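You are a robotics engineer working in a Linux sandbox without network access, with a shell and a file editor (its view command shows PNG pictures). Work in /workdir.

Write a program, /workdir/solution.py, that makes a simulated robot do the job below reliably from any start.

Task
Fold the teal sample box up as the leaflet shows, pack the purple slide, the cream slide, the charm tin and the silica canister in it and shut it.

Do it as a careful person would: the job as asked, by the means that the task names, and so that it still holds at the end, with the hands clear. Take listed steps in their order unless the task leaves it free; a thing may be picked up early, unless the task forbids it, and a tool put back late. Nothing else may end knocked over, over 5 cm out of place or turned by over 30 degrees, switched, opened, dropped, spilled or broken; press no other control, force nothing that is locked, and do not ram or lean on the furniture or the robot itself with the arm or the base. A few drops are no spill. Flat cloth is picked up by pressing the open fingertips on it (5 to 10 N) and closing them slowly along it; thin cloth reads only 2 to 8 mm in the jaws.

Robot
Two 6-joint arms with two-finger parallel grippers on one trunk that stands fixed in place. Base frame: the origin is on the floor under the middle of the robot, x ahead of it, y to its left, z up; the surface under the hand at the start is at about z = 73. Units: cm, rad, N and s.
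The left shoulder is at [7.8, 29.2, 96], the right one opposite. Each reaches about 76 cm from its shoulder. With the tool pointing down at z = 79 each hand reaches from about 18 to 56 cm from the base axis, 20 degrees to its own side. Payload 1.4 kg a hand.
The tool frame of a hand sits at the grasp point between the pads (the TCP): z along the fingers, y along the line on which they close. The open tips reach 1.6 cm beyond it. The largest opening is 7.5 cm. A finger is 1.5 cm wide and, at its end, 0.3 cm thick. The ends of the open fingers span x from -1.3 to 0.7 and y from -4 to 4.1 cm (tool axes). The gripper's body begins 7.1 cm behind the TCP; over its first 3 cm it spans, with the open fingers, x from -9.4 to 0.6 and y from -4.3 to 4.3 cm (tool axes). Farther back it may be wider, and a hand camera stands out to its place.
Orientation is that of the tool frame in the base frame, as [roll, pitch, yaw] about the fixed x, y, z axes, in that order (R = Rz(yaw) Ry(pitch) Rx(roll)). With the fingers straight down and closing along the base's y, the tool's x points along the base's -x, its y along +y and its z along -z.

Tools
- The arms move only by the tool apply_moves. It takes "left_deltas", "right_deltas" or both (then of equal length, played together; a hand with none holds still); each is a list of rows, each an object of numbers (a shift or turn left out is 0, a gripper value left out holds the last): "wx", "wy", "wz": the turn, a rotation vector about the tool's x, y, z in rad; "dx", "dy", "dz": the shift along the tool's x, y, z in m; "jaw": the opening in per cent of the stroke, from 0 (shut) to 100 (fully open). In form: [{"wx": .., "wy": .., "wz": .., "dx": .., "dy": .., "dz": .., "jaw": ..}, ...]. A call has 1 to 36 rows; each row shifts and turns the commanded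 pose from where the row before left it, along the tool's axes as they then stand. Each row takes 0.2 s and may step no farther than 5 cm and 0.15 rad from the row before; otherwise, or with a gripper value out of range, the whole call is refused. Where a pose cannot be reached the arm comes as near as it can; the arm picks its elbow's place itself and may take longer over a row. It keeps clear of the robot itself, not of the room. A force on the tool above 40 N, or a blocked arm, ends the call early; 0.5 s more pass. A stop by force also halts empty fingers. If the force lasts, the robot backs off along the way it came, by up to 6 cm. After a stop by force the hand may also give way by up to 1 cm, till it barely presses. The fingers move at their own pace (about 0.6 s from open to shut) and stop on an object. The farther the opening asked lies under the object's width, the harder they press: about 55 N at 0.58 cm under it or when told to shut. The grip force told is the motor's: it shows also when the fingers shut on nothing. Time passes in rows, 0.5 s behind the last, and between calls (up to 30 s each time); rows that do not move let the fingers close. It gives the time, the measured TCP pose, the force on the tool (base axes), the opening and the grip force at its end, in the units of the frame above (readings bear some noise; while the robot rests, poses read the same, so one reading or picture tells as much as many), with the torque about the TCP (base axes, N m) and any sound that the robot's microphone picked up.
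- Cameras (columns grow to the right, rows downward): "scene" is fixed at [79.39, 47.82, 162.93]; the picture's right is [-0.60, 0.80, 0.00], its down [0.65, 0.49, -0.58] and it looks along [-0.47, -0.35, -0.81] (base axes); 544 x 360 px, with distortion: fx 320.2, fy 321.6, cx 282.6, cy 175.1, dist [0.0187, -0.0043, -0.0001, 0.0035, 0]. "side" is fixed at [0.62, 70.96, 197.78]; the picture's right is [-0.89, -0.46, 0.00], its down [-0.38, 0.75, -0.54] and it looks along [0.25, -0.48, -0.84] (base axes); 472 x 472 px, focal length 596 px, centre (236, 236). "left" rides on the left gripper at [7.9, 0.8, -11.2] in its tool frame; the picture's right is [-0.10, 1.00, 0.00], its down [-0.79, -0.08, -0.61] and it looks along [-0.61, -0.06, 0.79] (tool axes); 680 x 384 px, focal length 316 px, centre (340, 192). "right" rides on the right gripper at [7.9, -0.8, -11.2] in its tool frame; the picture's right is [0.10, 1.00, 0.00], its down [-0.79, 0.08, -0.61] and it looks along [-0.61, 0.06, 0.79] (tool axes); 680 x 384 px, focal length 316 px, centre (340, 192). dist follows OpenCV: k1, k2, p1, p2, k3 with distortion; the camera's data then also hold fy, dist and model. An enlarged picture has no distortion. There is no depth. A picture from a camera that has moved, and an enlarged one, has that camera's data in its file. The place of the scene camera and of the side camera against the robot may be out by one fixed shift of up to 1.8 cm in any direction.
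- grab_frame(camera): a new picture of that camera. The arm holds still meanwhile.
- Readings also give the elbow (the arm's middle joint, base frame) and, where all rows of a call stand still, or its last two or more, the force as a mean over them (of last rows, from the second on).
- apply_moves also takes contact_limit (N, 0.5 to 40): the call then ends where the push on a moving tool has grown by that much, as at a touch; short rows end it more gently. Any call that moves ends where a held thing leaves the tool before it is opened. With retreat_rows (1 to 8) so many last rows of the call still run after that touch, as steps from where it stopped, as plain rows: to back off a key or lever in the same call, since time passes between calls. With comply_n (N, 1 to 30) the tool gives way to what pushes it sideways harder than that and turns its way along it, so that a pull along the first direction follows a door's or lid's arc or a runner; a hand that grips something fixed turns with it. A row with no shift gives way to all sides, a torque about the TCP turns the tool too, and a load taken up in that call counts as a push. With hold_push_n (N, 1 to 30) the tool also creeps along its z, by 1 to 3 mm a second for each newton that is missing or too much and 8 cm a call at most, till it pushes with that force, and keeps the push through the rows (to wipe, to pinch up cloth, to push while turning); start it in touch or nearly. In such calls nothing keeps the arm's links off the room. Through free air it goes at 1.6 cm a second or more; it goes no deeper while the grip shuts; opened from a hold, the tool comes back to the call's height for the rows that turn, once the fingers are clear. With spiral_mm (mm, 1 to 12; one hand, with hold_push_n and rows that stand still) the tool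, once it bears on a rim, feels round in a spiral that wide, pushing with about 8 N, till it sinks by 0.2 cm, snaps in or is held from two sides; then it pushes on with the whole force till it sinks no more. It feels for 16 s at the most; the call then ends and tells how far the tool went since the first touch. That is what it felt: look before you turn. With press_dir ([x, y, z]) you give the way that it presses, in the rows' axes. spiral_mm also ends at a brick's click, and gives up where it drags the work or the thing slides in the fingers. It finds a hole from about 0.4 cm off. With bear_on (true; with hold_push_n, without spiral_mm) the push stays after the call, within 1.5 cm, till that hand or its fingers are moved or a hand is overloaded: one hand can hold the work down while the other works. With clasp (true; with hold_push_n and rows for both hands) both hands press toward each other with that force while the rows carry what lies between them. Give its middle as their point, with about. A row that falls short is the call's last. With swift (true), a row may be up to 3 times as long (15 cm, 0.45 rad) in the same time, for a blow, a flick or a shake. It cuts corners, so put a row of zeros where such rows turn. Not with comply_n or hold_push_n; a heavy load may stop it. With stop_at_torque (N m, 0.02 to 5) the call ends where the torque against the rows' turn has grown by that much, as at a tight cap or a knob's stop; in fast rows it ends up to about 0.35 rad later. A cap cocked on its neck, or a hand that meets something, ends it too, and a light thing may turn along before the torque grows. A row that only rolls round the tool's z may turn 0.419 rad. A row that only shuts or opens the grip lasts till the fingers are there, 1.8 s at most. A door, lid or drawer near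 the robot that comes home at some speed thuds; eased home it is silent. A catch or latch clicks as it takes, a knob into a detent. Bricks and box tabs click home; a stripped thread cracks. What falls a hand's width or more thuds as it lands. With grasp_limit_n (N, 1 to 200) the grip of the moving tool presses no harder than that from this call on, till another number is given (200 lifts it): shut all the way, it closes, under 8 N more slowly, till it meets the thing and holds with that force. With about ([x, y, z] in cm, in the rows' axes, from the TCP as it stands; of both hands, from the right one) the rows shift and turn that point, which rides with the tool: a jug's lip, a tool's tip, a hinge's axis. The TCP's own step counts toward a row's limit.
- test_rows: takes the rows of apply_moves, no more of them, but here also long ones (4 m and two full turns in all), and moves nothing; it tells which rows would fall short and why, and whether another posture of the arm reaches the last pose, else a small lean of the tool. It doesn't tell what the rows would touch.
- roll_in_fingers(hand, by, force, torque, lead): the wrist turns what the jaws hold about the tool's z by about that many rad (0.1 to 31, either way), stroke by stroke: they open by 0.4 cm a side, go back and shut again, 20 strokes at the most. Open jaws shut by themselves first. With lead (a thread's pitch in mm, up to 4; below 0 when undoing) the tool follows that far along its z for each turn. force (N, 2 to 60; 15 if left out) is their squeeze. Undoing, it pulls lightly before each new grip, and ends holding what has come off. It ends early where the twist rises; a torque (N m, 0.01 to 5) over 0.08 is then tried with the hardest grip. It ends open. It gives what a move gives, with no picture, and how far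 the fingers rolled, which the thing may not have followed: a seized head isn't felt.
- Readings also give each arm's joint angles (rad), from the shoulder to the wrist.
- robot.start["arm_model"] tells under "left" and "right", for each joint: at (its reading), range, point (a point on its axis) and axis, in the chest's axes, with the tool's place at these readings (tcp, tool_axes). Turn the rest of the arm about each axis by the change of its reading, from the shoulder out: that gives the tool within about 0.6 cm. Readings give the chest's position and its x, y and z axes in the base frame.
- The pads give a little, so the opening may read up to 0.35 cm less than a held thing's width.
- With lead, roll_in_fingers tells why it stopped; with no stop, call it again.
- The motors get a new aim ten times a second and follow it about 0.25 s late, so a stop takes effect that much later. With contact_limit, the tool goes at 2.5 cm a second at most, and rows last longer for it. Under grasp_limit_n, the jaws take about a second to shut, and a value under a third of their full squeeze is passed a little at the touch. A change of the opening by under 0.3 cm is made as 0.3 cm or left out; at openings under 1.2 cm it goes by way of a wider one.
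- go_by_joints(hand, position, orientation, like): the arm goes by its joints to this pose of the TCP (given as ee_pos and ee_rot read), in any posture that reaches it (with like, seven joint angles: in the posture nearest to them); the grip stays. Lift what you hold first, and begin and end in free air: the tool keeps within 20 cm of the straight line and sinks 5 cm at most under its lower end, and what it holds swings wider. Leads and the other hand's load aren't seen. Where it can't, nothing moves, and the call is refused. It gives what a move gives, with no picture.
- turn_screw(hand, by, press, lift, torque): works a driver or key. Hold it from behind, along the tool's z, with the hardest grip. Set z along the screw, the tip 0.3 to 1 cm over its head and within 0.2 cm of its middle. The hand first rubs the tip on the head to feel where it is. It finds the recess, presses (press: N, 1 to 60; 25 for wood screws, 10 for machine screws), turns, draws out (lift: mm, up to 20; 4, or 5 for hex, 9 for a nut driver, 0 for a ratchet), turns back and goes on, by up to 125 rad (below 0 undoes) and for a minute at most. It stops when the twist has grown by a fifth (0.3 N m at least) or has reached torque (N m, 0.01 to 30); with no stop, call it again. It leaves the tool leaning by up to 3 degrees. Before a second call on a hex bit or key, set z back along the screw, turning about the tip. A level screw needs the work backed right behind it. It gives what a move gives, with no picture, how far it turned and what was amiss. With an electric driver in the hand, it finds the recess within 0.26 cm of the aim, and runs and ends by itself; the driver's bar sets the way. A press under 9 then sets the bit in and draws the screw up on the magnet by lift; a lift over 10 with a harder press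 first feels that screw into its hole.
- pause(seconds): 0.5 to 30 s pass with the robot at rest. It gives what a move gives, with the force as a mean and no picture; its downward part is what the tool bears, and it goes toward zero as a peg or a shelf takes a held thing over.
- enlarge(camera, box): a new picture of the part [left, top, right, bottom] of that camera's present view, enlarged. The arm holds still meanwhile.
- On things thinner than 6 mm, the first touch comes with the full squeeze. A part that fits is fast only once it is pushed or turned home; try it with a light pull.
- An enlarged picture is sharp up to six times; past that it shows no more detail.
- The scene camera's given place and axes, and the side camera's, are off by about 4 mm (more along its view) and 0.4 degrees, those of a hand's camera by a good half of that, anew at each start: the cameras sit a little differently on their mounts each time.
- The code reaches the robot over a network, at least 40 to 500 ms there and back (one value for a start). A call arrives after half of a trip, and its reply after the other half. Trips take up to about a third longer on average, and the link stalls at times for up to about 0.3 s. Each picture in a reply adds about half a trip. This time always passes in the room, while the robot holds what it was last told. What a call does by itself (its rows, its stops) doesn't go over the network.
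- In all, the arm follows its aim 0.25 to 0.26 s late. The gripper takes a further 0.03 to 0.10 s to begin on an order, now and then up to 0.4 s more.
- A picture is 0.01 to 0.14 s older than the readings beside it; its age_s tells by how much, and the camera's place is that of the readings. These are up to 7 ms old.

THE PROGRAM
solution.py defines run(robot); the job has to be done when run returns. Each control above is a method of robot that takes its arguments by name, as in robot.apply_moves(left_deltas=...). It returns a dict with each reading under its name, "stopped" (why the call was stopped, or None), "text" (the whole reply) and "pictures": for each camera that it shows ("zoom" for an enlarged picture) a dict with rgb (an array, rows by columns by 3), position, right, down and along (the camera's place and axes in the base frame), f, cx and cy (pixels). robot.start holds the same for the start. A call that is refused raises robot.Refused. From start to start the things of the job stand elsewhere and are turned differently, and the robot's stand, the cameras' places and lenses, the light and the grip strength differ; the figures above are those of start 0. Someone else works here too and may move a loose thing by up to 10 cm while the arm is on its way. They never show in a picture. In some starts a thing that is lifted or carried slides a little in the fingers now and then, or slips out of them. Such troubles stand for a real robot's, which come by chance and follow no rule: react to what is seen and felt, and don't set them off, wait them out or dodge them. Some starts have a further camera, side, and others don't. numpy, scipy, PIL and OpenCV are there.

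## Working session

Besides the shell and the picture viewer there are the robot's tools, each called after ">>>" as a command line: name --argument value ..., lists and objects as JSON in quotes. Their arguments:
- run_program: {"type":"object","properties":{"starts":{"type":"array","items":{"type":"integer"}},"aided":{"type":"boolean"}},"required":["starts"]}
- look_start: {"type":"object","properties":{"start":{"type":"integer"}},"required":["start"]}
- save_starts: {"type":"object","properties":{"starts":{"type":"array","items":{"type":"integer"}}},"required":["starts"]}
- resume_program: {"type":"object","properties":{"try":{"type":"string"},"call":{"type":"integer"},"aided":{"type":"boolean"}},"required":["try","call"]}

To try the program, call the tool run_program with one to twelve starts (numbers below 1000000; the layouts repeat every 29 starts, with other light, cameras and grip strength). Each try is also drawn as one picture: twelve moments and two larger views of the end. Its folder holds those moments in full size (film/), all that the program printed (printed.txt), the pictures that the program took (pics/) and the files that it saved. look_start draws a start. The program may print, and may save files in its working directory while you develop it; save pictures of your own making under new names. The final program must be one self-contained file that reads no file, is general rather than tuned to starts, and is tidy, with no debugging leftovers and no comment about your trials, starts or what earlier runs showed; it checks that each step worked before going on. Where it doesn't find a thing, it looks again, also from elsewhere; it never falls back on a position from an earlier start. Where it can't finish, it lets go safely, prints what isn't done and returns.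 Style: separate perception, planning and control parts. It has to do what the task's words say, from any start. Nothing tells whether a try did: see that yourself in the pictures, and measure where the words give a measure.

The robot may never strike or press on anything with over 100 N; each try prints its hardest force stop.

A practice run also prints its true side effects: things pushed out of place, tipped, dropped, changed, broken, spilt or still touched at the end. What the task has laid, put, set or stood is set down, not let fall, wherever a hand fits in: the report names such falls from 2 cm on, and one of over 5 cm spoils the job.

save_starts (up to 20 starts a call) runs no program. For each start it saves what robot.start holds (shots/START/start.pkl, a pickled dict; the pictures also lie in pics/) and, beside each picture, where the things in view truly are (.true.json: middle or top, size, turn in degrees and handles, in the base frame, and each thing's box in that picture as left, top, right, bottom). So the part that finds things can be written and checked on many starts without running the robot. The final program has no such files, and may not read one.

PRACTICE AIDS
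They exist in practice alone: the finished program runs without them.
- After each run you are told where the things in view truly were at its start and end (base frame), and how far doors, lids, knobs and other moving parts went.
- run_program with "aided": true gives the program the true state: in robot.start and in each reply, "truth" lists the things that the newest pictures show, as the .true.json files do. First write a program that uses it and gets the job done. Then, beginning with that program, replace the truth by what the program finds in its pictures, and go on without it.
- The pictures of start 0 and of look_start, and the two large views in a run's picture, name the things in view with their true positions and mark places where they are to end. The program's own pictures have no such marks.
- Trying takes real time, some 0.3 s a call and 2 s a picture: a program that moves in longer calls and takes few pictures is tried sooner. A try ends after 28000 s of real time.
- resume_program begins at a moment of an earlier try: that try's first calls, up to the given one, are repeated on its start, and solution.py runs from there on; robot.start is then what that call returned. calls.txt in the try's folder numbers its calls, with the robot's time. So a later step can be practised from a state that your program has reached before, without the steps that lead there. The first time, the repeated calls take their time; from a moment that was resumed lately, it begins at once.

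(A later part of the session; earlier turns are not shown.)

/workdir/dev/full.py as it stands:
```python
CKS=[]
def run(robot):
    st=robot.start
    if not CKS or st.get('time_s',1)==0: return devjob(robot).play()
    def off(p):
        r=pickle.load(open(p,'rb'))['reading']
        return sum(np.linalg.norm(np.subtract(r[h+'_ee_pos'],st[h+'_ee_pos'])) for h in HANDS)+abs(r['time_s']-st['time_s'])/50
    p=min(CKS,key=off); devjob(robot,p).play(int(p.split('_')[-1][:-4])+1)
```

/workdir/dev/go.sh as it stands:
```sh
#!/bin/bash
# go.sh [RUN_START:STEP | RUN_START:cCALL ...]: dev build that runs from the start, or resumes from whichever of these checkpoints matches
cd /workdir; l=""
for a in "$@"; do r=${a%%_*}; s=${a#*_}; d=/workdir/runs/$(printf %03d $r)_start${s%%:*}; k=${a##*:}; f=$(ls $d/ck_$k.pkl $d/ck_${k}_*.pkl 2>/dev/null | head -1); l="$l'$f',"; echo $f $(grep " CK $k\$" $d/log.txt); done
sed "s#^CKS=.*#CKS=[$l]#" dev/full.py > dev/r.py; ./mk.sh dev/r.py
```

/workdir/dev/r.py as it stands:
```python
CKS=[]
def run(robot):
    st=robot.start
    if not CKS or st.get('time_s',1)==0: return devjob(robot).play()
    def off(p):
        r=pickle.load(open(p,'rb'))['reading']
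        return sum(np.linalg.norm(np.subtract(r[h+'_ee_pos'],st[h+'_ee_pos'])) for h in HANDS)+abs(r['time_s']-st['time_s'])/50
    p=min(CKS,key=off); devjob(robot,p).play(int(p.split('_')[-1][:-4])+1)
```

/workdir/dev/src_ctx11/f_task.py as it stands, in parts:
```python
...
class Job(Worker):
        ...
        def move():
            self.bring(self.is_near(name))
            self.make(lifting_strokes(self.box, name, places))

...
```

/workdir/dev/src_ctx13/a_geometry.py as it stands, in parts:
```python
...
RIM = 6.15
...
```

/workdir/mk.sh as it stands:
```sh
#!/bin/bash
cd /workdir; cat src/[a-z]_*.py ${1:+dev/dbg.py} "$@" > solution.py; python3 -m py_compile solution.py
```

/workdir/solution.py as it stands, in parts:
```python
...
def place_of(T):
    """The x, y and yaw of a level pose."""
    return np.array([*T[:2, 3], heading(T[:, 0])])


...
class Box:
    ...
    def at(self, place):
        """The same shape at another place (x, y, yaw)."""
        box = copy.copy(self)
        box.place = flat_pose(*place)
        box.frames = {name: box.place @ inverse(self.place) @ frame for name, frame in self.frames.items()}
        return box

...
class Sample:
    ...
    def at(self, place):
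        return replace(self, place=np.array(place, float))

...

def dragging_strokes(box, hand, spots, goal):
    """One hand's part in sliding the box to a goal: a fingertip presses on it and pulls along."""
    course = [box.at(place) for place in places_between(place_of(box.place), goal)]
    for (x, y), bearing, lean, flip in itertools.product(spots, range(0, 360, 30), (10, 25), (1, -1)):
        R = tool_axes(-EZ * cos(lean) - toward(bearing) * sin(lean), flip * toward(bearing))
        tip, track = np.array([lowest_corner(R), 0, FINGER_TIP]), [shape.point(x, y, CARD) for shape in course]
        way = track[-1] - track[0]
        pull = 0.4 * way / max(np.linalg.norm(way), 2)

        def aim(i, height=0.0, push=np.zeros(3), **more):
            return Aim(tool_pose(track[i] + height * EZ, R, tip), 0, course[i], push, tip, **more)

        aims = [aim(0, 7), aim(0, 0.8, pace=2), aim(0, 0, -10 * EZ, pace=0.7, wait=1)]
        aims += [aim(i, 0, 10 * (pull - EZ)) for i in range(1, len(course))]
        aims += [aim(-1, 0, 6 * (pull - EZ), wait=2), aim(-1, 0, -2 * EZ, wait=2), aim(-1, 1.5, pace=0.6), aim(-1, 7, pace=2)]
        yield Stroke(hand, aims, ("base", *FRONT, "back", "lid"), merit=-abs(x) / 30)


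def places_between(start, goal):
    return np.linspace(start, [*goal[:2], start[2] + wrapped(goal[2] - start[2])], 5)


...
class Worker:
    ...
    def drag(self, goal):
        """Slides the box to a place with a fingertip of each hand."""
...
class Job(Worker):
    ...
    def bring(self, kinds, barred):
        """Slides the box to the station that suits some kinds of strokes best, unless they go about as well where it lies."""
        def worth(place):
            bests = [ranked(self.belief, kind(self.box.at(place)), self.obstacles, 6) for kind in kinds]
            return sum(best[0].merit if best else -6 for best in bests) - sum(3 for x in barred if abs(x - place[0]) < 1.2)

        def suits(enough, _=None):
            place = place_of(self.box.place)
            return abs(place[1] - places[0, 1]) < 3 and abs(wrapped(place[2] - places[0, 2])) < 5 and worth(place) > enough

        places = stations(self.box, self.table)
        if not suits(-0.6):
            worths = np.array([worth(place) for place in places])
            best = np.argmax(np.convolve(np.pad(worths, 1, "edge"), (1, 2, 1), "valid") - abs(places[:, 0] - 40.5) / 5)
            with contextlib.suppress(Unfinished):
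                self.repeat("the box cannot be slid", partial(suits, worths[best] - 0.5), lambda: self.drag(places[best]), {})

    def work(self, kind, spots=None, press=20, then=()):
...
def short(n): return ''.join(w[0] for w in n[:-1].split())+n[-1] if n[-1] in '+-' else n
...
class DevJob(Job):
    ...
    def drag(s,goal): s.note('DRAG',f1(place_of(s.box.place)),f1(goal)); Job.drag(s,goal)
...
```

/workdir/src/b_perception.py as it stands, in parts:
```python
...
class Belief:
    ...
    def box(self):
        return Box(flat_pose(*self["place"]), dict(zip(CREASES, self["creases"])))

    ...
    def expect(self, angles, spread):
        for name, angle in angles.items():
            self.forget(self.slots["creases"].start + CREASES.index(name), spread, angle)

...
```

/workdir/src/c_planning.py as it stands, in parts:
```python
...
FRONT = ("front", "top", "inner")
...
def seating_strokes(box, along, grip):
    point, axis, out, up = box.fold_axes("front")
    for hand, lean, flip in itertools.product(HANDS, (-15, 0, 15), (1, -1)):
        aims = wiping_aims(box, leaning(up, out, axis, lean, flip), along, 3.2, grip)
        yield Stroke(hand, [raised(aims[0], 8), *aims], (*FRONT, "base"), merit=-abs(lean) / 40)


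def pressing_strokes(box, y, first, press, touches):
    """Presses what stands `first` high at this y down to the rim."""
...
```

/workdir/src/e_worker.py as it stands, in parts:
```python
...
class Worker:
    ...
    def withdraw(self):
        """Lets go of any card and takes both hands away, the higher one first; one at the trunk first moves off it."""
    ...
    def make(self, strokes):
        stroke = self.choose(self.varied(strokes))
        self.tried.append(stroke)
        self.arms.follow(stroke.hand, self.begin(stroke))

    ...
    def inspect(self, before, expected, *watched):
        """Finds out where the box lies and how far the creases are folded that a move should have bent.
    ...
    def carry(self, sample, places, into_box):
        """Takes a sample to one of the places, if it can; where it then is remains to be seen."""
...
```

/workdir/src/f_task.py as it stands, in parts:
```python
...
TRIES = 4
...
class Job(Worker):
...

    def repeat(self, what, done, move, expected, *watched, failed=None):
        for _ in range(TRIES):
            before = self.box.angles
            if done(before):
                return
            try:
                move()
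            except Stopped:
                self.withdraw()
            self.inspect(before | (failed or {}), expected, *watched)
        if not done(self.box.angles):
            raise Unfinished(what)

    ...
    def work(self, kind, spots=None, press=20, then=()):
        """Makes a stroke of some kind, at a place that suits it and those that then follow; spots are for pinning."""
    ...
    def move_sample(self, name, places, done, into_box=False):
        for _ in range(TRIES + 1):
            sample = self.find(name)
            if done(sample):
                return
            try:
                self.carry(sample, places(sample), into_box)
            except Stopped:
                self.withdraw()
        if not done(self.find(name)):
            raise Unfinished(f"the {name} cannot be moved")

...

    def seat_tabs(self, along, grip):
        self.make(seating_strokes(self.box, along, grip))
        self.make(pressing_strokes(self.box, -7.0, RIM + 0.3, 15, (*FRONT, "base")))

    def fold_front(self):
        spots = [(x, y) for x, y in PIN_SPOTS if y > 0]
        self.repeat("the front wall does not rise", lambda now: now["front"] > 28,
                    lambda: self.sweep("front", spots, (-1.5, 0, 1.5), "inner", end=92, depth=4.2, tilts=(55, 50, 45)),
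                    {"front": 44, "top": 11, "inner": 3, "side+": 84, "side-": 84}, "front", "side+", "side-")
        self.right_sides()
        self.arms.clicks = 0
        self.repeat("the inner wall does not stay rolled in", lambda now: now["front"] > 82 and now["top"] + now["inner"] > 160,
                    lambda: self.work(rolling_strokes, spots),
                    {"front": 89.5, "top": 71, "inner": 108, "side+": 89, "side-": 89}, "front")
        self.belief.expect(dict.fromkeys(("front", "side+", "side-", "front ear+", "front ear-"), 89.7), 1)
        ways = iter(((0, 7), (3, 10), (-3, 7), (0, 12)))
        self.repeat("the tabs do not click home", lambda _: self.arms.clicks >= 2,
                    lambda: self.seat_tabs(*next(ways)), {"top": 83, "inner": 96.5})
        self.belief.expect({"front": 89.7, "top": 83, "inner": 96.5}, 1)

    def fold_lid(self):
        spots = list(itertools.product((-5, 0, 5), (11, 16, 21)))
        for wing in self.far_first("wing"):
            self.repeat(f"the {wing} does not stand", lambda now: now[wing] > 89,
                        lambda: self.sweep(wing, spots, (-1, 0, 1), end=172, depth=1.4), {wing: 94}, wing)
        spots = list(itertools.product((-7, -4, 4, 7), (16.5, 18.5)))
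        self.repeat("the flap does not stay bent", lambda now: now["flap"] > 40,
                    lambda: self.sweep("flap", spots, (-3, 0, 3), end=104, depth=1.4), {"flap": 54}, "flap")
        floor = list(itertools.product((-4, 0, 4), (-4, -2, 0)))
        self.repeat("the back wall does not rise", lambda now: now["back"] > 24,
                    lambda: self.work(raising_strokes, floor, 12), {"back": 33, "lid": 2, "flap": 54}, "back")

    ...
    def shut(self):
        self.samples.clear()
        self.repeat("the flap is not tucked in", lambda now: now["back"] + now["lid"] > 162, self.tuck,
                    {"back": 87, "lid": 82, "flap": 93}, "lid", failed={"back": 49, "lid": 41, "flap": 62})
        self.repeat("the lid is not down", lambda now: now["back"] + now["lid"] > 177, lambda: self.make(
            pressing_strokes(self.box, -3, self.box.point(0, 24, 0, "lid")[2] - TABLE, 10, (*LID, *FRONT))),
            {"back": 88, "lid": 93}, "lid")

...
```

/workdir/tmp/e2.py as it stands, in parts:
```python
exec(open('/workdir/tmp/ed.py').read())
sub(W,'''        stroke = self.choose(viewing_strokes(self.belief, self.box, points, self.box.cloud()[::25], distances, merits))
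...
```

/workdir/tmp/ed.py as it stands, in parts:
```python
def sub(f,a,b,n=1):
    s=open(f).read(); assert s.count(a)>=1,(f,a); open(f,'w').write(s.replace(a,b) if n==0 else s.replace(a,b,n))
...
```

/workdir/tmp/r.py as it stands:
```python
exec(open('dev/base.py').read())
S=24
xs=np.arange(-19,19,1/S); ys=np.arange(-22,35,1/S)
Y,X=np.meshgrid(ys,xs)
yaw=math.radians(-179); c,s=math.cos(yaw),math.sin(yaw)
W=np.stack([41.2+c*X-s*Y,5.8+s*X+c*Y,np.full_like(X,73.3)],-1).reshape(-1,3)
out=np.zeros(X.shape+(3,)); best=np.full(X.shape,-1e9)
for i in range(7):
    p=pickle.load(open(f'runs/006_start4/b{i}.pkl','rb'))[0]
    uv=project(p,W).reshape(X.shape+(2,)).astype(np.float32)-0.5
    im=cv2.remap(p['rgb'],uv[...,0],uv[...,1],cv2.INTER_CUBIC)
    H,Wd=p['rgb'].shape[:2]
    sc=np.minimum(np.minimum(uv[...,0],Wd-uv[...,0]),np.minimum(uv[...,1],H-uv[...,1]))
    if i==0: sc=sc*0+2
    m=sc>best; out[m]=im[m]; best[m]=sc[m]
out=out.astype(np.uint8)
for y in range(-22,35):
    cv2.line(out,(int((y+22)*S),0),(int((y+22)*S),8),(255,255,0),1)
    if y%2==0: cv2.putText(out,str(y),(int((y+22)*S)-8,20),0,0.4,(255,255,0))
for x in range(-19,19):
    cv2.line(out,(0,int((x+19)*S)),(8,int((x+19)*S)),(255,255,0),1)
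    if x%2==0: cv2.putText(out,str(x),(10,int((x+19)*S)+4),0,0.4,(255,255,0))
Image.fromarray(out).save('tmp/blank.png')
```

```bash
cd /workdir && cat tmp/ed.py && cat > tmp/e1.py <<'EOF'
exec(open('tmp/ed.py').read())
sub(T,'''    def repeat(self, what, done, move, expected, *watched, failed=None):
        for _ in range(TRIES):
            before = self.box.angles
            if done(before):
                return
            try:
                move()
            except Stopped:
                self.withdraw()
            self.inspect(before | (failed or {}), expected, *watched)
''','''    def attempt(self, move, *arguments):
        try:
            move(*arguments)
        except Stopped:
            self.withdraw()

    def repeat(self, what, done, move, expected, *watched, failed=None, at_least=0):
        """Makes a move till it is done; `expected` and `failed` are the creases' angles if it works and if not."""
        for count in range(TRIES):
            before = self.box.angles
            if count >= at_least and done(before):
                return
            self.attempt(move)
            self.inspect(before | (failed or {}), expected, *watched)
''')
sub(T,'''            try:
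                self.carry(sample, places(sample), into_box)
            except Stopped:
                self.withdraw()
''','''            self.attempt(self.carry, sample, places(sample), into_box)
''')
sub(T,'''    def seat_tabs(self, along, grip):
        self.make(seating_strokes(self.box, along, grip))
        self.make(pressing_strokes(self.box, -7.0, RIM + 0.3, 15, (*FRONT, "base")))
''','''    def lock_front(self, spots, ways):
        """Rolls the inner wall in or, if it is in already, wipes it down in another way."""
        now = self.box.angles
        if now["front"] > 82 and now["top"] + now["inner"] > 160:
            self.make(seating_strokes(self.box, *next(ways)))
        else:
            self.work(rolling_strokes, spots)
''')
a=open(T).read()
i=a.index('        self.arms.clicks = 0\n'); j=a.index('    def fold_lid')
a=a[:i]+'''        self.arms.clicks = 0
        self.repeat("the tabs do not click home", lambda _: self.arms.clicks >= 2,
                    partial(self.lock_front, spots, itertools.cycle(((0, 7), (3, 10), (-3, 7), (0, 12)))),
                    {"front": 89.5, "top": 78, "inner": 101, "side+": 89, "side-": 89}, "front",
                    failed={"front": 48, "top": 45, "inner": 58})
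        self.belief.expect(dict.fromkeys(("front", "side+", "side-", "front ear+", "front ear-"), 89.7) | {"top": 78, "inner": 101}, 1)
        self.attempt(self.make, pressing_strokes(self.box, -7.0, RIM + 0.3, 15, (*FRONT, "base")))
        self.belief.expect({"top": 83, "inner": 96.5}, 1)

'''+a[j:]
open(T,'w').write(a)
sub(T,'''            {"back": 88, "lid": 93}, "lid")''','''            {"back": 88, "lid": 93}, "lid", at_least=1)''')
EOF
python3 tmp/e1.py && ./mk.sh && ls runs/105_start12/ck_*
```

```text
def sub(f,a,b,n=1):
    s=open(f).read(); assert s.count(a)>=1,(f,a); open(f,'w').write(s.replace(a,b) if n==0 else s.replace(a,b,n))
G,P,C,K,W,T=('/workdir/src/'+x+'.py' for x in('a_geometry','b_perception','c_planning','d_control','e_worker','f_task')); D='/workdir/dev/dbg.py'
runs/105_start12/ck_0.pkl
runs/105_start12/ck_1.pkl
runs/105_start12/ck_2.pkl
runs/105_start12/ck_3.pkl
runs/105_start12/ck_c105_1.pkl
runs/105_start12/ck_c127_1.pkl
runs/105_start12/ck_c162_1.pkl
runs/105_start12/ck_c207_2.pkl
runs/105_start12/ck_c230_2.pkl
runs/105_start12/ck_c251_2.pkl
runs/105_start12/ck_c274_2.pkl
runs/105_start12/ck_c296_2.pkl
runs/105_start12/ck_c311_2.pkl
runs/105_start12/ck_c325_2.pkl
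runs/105_start12/ck_c340_2.pkl
runs/105_start12/ck_c354_3.pkl
runs/105_start12/ck_c388_3.pkl
runs/105_start12/ck_c415_3.pkl
runs/105_start12/ck_c439_3.pkl
runs/105_start12/ck_c483_3.pkl
runs/105_start12/ck_c92_1.pkl
```

```bash
cd /workdir && for s in 10 13; do echo "== $s"; grep -E "DRAG|STEP|STOPPED" runs/105_start$s/log.txt | cut -c1-160; done; echo; grep -E "DRAG|STEP|STOPPED" runs/102_start0/log.txt | cut -c1-160
```

```text
== 10
0 ## STEP finding the things
29 ## STEP making room
66 ## STEP the side walls
66 ## DRAG [48.0 3.8 148.3] [36.0 7.0 180.0]
79 ## DRAG [40.1 5.9 165.7] [36.0 7.0 180.0]
91 ## DRAG [38.2 6.7 173.9] [36.0 7.0 180.0]
114 ## DRAG [36.9 7.1 176.9] [36.0 7.0 180.0]
126 ## DRAG [36.6 6.8 177.0] [36.0 7.0 180.0]
137 ## DRAG [36.6 6.8 177.1] [36.0 7.0 180.0]
150 ## DRAG [36.5 6.8 177.3] [36.0 7.0 180.0]
186 ## DRAG [36.6 7.0 177.3] [42.0 7.0 180.0]
233 ## STEP the ears
386 ## STEP the front wall
517 ## STEP the lid
631 ## STEP packing the purple slide
647 ## STEP packing the cream slide
682 ## STEP packing the charm tin
700 ## STEP packing the silica canister
716 ## STEP shutting the box
== 13
0 ## STEP finding the things
29 ## STEP making room
65 ## STEP the side walls
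65 ## DRAG [42.8 0.3 145.7] [36.0 7.0 180.0]
77 ## DRAG [39.4 6.3 170.3] [36.0 7.0 180.0]
89 ## DRAG [37.6 6.7 174.4] [36.0 7.0 180.0]
100 ## DRAG [37.0 6.9 175.9] [36.0 7.0 180.0]
117 ## STOPPED stopped in row 14 (left hand): the force on the tool passed its limit at 40 N (the readings are from after the stop); the commanded pose is now t
156 ## DRAG [36.6 6.9 176.8] [43.0 7.0 180.0]
228 ## STEP the ears
316 ## STEP the front wall
386 ## STEP the lid
407 ## DRAG [41.7 7.5 173.4] [39.0 7.0 180.0]
421 ## DRAG [41.3 7.4 174.1] [39.0 7.0 180.0]
433 ## DRAG [40.8 7.4 174.9] [39.0 7.0 180.0]
457 ## DRAG [40.6 7.1 174.8] [40.0 7.0 180.0]
468 ## DRAG [40.7 7.1 174.7] [40.0 7.0 180.0]
481 ## DRAG [40.7 7.2 174.9] [40.0 7.0 180.0]
492 ## DRAG [40.7 7.2 174.9] [40.0 7.0 180.0]
539 ## DRAG [40.6 7.2 174.9] [41.0 7.0 180.0]
551 ## DRAG [40.8 7.2 176.1] [43.0 7.0 180.0]
632 ## STEP packing the purple slide
649 ## STEP packing the cream slide
664 ## STEP packing the charm tin
681 ## STEP packing the silica canister
698 ## STEP shutting the box

0 ## STEP finding the things
29 ## STEP making room
46 ## STEP the side walls
46 ## DRAG [36.6 1.8 169.3] [36.0 7.0 180.0]
94 ## DRAG [36.0 5.5 177.0] [39.0 7.0 180.0]
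107 ## DRAG [38.5 6.9 178.4] [39.0 7.0 180.0]
118 ## DRAG [38.7 6.9 178.5] [39.0 7.0 180.0]
130 ## DRAG [38.7 6.9 178.6] [39.0 7.0 180.0]
```

```bash
cd /workdir && cat > tmp/e1.py <<'EOF'
exec(open('tmp/ed.py').read())
sub(T,'''        def suits(enough, _=None):
''','''        def suits(enough):
''')
sub(T,'''            with contextlib.suppress(Unfinished):
                self.repeat("the box cannot be slid", partial(suits, worths[best] - 0.5), lambda: self.drag(places[best]), {})
''','''            wanted = iter(worths[best] - (0.5, 0.5, 0.8, 2, 4))
            with contextlib.suppress(Unfinished):
                self.repeat("the box cannot be slid", lambda _: suits(next(wanted)), lambda: self.drag(places[best]), {})
''')
sub(T,'''            with contextlib.suppress(Unfinished):
                self.repeat("", lambda now: now[side] > 85,
''','''            wanted = iter((85, 83, 81, 79, 77))
            with contextlib.suppress(Unfinished):
                self.repeat(f"the {side} wall leans", lambda now: now[side] > next(wanted),
''')
sub(C,'''    """One hand's part in sliding the box to a goal: a fingertip presses on it and pulls along."""
    course = [box.at(place) for place in places_between(place_of(box.place), goal)]
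''','''    """One hand's part in sliding the box to a goal: a fingertip presses on it and pulls along.

    It aims a little beyond, as the soft arms fall short.
    """
    places = places_between(place_of(box.place), goal)
    beyond = np.clip(places[-1] - places[0], -DRAG_SLACK, DRAG_SLACK)
    course = [box.at(place) for place in places_between(places[0], places[-1] + beyond)]
''')
sub(C,'''def dragging_strokes(''','''DRAG_SLACK = np.array([0.7, 0.5, 3])


def dragging_strokes(''')
EOF
python3 tmp/e1.py && dev/go.sh 105_12:c388 && python3 -c "import ast;ast.parse(open('solution.py').read())"
```

```text
/workdir/runs/105_start12/ck_c388_3.pkl
```

>>> resume_program --try "105_start12" --call 388 --aided true

```text
start 12: the program ran to its end; ended at 1352 s after 80 calls; force stops 0; side effects: none; picture: runs/106_start12/film.png
truly, at the start (base frame, cm): teal sample box middle [43.2, -16.0, 73.1], turned -164.0 degrees; purple slide middle [48.9, 25.5, 75.2], turned -54.0 degrees; teal sample box inside top [43.2, -16.1, 73.3], turned -164.0 degrees; cream slide middle [63.0, 19.7, 75.2], turned -8.0 degrees; charm tin middle [52.6, -52.9, 74.1], turned -174.0 degrees; silica canister middle [32.2, -40.3, 74.5], turned -109.0 degrees; teal sample box inner wall middle [38.5, 0.5, 73.1], turned to -0.0 degrees (shut 90.0, open 0.0); teal sample box wall top middle [39.3, -2.6, 73.1], turned to -0.0 degrees (shut 90.0, open 0.0); teal sample box front wall middle [40.2, -5.8, 73.1], turned to -0.0 degrees (shut 90.0, open 0.0); teal sample box right back ear middle [32.9, -29.6, 73.1], turned to 0.0 degrees (shut 90.0, open 0.0); teal sample box right side middle [30.1, -19.7, 73.1], turned to 0.0 degrees (shut 90.0, open 0.0); teal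 sample box right front ear middle [27.3, -9.8, 73.1], turned to -0.0 degrees (shut 90.0, open 0.0); teal sample box right lid wing middle [37.0, -39.7, 73.1], turned to 0.0 degrees (shut 90.0, open 0.0); teal sample box left front ear middle [53.4, -2.4, 73.1], turned to -0.0 degrees (shut 90.0, open 0.0); teal sample box back wall middle [46.1, -26.2, 73.1], turned to -0.0 degrees (shut 90.0, open 0.0); teal sample box lid middle [48.9, -35.9, 73.1], turned to -0.0 degrees (shut 90.0, open 0.0)
truly, at the end (base frame, cm): teal sample box middle [43.2, 6.9, 73.2], turned -180.0 degrees; purple slide middle [59.8, 39.0, 75.2], turned -92.0 degrees; teal sample box inside top [43.2, 6.8, 73.3], turned -180.0 degrees; cream slide middle [62.3, 29.3, 75.2], turned 57.0 degrees; charm tin middle [52.6, -52.9, 74.1], turned -174.0 degrees; silica canister middle [35.3, -51.4, 74.5], turned -109.0 degrees; teal sample box wall top middle [43.2, 18.4, 78.1], turned to 27.2 degrees (shut 90.0, open 0.0); teal sample box inner wall middle [43.2, 15.9, 79.7], turned to 75.2 degrees (shut 90.0, open 0.0); teal sample box lid flap middle [43.3, -23.4, 73.2], turned to 0.3 degrees (shut 90.0, open 0.0); teal sample box right front ear middle [35.2, 14.1, 76.4], turned to 93.7 degrees (shut 90.0, open 0.0); teal sample box right lid wing middle [30.8, -14.2, 73.2], turned to 0.3 degrees (shut 90.0, open 0.0); teal sample box front wall middle [43.2, 16.5, 75.4], turned to 50.6 degrees (shut 90.0, open 0.0); gift tray middle [50.0, 55.0, 74.1], turned -90.0 degrees; teal sample box lid middle [43.2, -13.8, 73.1], turned to 0.0 degrees (shut 90.0, open 0.0); teal sample box right side middle [32.3, 6.9, 76.1], turned to 84.8 degrees (shut 90.0, open 0.0); teal sample box left front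 ear middle [50.9, 14.1, 76.1], turned to 93.2 degrees (shut 90.0, open 0.0)
truly, parts that move: teal sample box inner wall turns from 90 (shut) to 0 (open) degrees: -0 at the start, -0 to 123.9 on the way, 75.2 at the end; teal sample box wall top turns from 90 (shut) to 0 (open) degrees: -0 at the start, -4.4 to 62.2 on the way, 27.2 at the end; teal sample box front wall turns from 90 (shut) to 0 (open) degrees: -0 at the start, -0.2 to 91 on the way, 50.6 at the end; teal sample box right back ear turns from 90 (shut) to 0 (open) degrees: 0 at the start, -9.5 to 172 on the way, 93.1 at the end; teal sample box right side turns from 90 (shut) to 0 (open) degrees: 0 at the start, 0 to 134.7 on the way, 84.8 at the end; teal sample box right front ear turns from 90 (shut) to 0 (open) degrees: -0 at the start, -9.4 to 172 on the way, 93.7 at the end; teal sample box right lid wing turns from 90 (shut) to 0 (open) degrees: 0 at the start, 0 to 0.4 on the way, 0.3 at the end; teal sample box left front ear turns from 90 (shut) to 0 (open) degrees: -0 at the start, -44.5 to 172 on the way, 93.2 at the end
FAIL the front wall 463 the tabs do not click home front=46x4 [43.2 6.9 -180.0] front=51 top=27 inner=75 s+=85 s-=90 fe+=94 fe-=93 be+=93 be-=92
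```

```bash
cd /workdir && grep -vE "^      " runs/106_start12/log.txt | cut -c1-200 | sed -E "s/apply_moves \[[^]]*\]/mv/; s/be\+=.*//" | head -110
```

```text
388 ## STEP the front wall
388 ## TRY the tabs do not click home ('front',) 1
389 mv None [] [43.0 6.8 179.0] front=41 top=1 inner=17 s+=85 s-=90? fe+=93 fe-=94 
390 mv None [] [43.0 6.8 179.0] front=41 top=1 inner=17 s+=85 s-=90? fe+=93 fe-=94 
391 test []
391 ## BEGIN right m=0.00 p=[0.1 10.9 1.9] z=[0.13 -0.22 -0.97] x=[0.49 -0.83 0.26]
392 mv None [] [43.0 6.8 179.0] front=41? top=1? inner=17? s+=85 s-=90 fe+=93 fe-=94 
393 mv None [] [43.0 6.8 179.0] front=41? top=1? inner=17? s+=85 s-=90 fe+=93 fe-=94 
394 LOOK right 0.87 n83 err[0.2 0.4 0.4] 
395 mv None [] [43.0 6.8 179.0] front=41? top=1? inner=17? s+=85 s-=90 fe+=93 fe-=94? 
395 ## BEGIN left m=-0.13 p=[1.6 -16.2 8.6] z=[0.00 0.67 -0.74] x=[1.00 0.00 0.00]
396 mv None [] [43.0 6.8 179.0] front=41 top=1 inner=17 s+=85 s-=90 fe+=93? fe-=94? 
397 mv None [] [43.0 6.8 179.0] front=41 top=1 inner=17 s+=85 s-=90 fe+=93? fe-=94? 
398 LOOK left 0.98 n110 err[0.2 0.4 0.4] top11/1 inner6/17
399 mv None [] [43.0 6.8 179.0] front=91 top=60 inner=36 s+=84 s-=90? fe+=97 fe-=105 
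400 mv None [] [43.0 6.8 179.0] front=91 top=60 inner=40 s+=85 s-=90? fe+=97 fe-=105 
401 mv None [] [43.0 6.8 179.0] front=91 top=60 inner=50 s+=85 s-=90? fe+=96 fe-=101 
402 mv None [] [43.0 6.8 179.0] front=91 top=60 inner=61 s+=86 s-=90? fe+=94 fe-=98 
403 mv None [] [43.0 6.8 179.0] front=88 top=60 inner=91 s+=87 s-=90? fe+=89 fe-=91 
404 mv None [] [43.0 6.8 179.0] front=90 top=60 inner=120 s+=88 s-=90? fe+=90 fe-=90 
405 mv None [] [43.0 6.7 179.0] t6 front=90 top=58 inner=118 back=6 s+=88 s-=90? fe+=90 fe-=90 
406 mv None [] [43.0 6.8 179.0] front=90 top=62 inner=118 s+=88 s-=90? fe+=90 fe-=90 
407 mv None [] [43.0 6.8 179.0] front=52 top=35 inner=69 s+=85 s-=90? fe+=88 fe-=90 
408 mv None [] [43.0 6.8 179.0] front=52? top=35? inner=69? s+=85 s-=90 fe+=88 fe-=90? 
409 mv None [] [43.0 6.8 179.0] front=52? top=35? inner=69 s+=85 s-=90 fe+=88 fe-=90? 
410 mv None [] [43.0 6.8 179.0] front=52 top=35 inner=69 s+=85 s-=90? fe+=88 fe-=90 
411 test []
412 mv None [] [43.0 6.8 179.0] front=52 top=35 inner=69 s+=85 s-=90 fe+=88 fe-=90 
413 LOOK left 0.98 n118 err[0.1 0.2 0.7] front47/52 top48/35 inner61/69 fe+95/88 fe-96/90
413 ## TRY the tabs do not click home ('front',) 2
414 mv None [] [43.0 6.8 179.0] front=52 top=35 inner=69 s+=85 s-=90? fe+=88 fe-=90 
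415 test []
415 ## BEGIN right m=0.00 p=[0.1 10.9 1.9] z=[0.13 -0.22 -0.97] x=[0.49 -0.83 0.26]
416 mv None [] [43.0 6.8 179.0] front=52? top=35? inner=69 s+=85 s-=90 fe+=88 fe-=90? 
417 LOOK right 0.78 n73 err[0.1 0.4 0.7] inner61/69 fe+95/88
418 mv None [] [43.0 6.8 179.0] front=52? top=35? inner=69? s+=85 s-=90 fe+=88 fe-=90? 
418 ## BEGIN left m=-0.13 p=[0.5 -10.9 6.2] z=[-0.00 0.73 -0.68] x=[1.00 0.00 -0.00]
419 mv None [] [43.0 6.8 179.0] front=52 top=35 inner=69 s+=85 s-=90? fe+=88 fe-=90 
420 LOOK left -1.00 n0 err[0.1 0.4 0.7] front47/52 top48/35 inner61/69 fe+95/88 fe-96/90
421 mv None [] [43.0 6.8 179.0] front=77 top=38 inner=75 s+=92 s-=90? fe+=120 fe-=90 
422 mv None [] [43.0 6.8 179.0] front=84 top=17 inner=93 s+=92 s-=90? fe+=124 fe-=90 
423 mv None [] [43.0 6.8 179.0] front=84 top=16 inner=94 s+=92 s-=90? fe+=123 fe-=90 
424 mv None [] [43.0 6.8 179.0] front=88 top=-3 inner=111 s+=92 s-=90? fe+=123 fe-=90 
425 mv None [] [43.0 6.8 179.0] front=87 top=13 inner=98 s+=92 s-=90? fe+=120 fe-=90 
426 mv None [] [43.0 6.8 179.0] front=51 top=18 inner=69 s+=85 s-=90? fe+=94 fe-=90 
427 mv None [] [43.0 6.8 179.0] front=51? top=18? inner=69? s+=85 s-=90 fe+=94 fe-=90? 
428 mv None [] [43.0 6.8 179.0] front=51? top=18? inner=69 s+=85 s-=90 fe+=94 fe-=90? 
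429 mv None [] [43.0 6.8 179.0] front=51 top=18 inner=69 s+=85 s-=90? fe+=94 fe-=90 
430 test []
431 mv None [] [43.0 6.8 179.0] front=51 top=18 inner=69 s+=85 s-=90 fe+=94 fe-=90 
432 LOOK left 0.97 n115 err[0.1 0.3 0.8] front46/51 top40/18 inner53/69 fe-96/90
432 ## TRY the tabs do not click home ('front',) 3
433 mv None [] [43.0 6.8 179.0] front=51 top=18 inner=69 s+=85 s-=90? fe+=94 fe-=90 
434 test []
434 ## BEGIN right m=0.00 p=[0.1 10.9 1.9] z=[0.13 -0.22 -0.97] x=[0.49 -0.83 0.26]
435 mv None [] [43.0 6.8 179.0] front=51? top=18? inner=69 s+=85 s-=90 fe+=94 fe-=90? 
436 LOOK right 0.77 n75 err[0.1 0.4 0.7] inner53/69
437 mv None [] [43.0 6.8 179.0] front=51? top=18? inner=69? s+=85 s-=90 fe+=94 fe-=90? 
437 ## BEGIN left m=-0.15 p=[-0.1 -11.4 7.5] z=[-0.26 0.72 -0.65] x=[0.97 0.19 -0.17]
438 mv None [] [43.0 6.8 179.0] front=51 top=18 inner=69 s+=85 s-=90? fe+=94 fe-=90 
439 LOOK left -1.00 n0 err[0.1 0.4 0.7] front47/51 top40/18 inner53/69 fe-96/90
440 mv None [] [43.0 6.8 179.0] front=89 top=25 inner=85 s+=92 s-=90? fe+=119 fe-=90 
441 mv None [] [43.0 6.8 179.0] front=91 top=15 inner=98 s+=92 s-=90? fe+=115 fe-=110 
442 mv None [] [43.0 6.8 179.0] front=91 top=8 inner=106 s+=92 s-=90? fe+=112 fe-=107 
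443 mv None [] [43.0 6.8 179.0] front=91 top=-4 inner=124 s+=92 s-=90? fe+=105 fe-=102 
444 mv None [] [43.0 6.8 179.0] front=90 top=58 inner=121 s+=89 s-=90? fe+=90 fe-=90 
445 mv None [] [43.0 6.8 179.0] front=90 top=59 inner=120 s+=89 s-=90? fe+=90 fe-=90 
446 mv None [] [43.0 6.8 179.0] front=52 top=27 inner=75 s+=85 s-=90? fe+=88 fe-=90 
447 mv None [] [43.0 6.8 179.0] front=52? top=27? inner=75? s+=85 s-=90 fe+=88 fe-=90? 
448 mv None [] [43.0 6.8 179.0] front=52? top=27? inner=75 s+=85 s-=90 fe+=88 fe-=90? 
449 mv None [] [43.0 6.8 179.0] front=52 top=27 inner=75 s+=85 s-=90? fe+=88 fe-=90 
450 test []
451 mv None [] [43.0 6.8 179.0] front=52 top=27 inner=75 s+=85 s-=90 fe+=88 fe-=90 
452 LOOK left 0.79 n140 err[-0.1 2.3 0.5] front89/52 top83/27 inner106/75 s+89/85 fe+95/88 fe-96/90
452 ## TRY the tabs do not click home ('front',) 4
453 test []
453 ## BEGIN left m=-0.38 p=[0.4 -7.3 4.3] z=[-0.26 -0.00 -0.97] x=[0.97 -0.00 -0.26]
454 mv None [] [43.0 6.8 179.0] front=52 top=27 inner=75 s+=85 s-=90 fe+=88 fe-=90 
455 mv None [] [43.0 6.8 179.0] front=52 top=27 inner=75 s+=85 s-=90 fe+=88 fe-=90 
456 LOOK left -1.00 n0 err[-0.1 2.3 0.5] front89/52 top83/27 inner106/75 s+89/85 fe+95/88 fe-96/90
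457 mv None [] [43.2 6.8 179.0] front=53 top=31 inner=89 s+=89 s-=90 fe+=98 fe-=90 
458 mv None [] [43.6 7.0 179.0] front=52 top=31 inner=89 s+=90 s-=90 fe+=97 fe-=90 
459 mv None [] [43.6 7.0 179.0] front=52 top=31 inner=89 s+=90 s-=90 fe+=98 fe-=91 
460 mv None [] [43.2 6.9 -180.0] front=51 top=27 inner=75 s+=85 s-=90 fe+=94 fe-=93 
461 test []
462 mv None [] [43.2 6.9 -180.0] front=51 top=27 inner=75 s+=85 s-=90 fe+=94 fe-=93 
463 LOOK left 0.93 n112 err[0.0 0.4 0.6] front46/51 top47/27 inner60/75
464 mv None [] [43.2 6.9 -180.0] front=51 top=27 inner=75 s+=85 s-=90 fe+=94 fe-=93 
465 mv None [] [43.2 6.9 -180.0] front=51 top=27 inner=75 s+=85 s-=90 fe+=94 fe-=93 
466 mv None [] [43.2 6.9 -180.0] front=51 top=27 inner=75 s+=85 s-=90 fe+=94 fe-=93 
467 mv None [] [43.2 6.9 -180.0] front=51 top=27 inner=75 s+=85 s-=90 fe+=94 fe-=93 
468 mv None [] [43.2 6.9 -180.0] front=51 top=27 inner=75 s+=85 s-=90? fe+=94 fe-=93 
```

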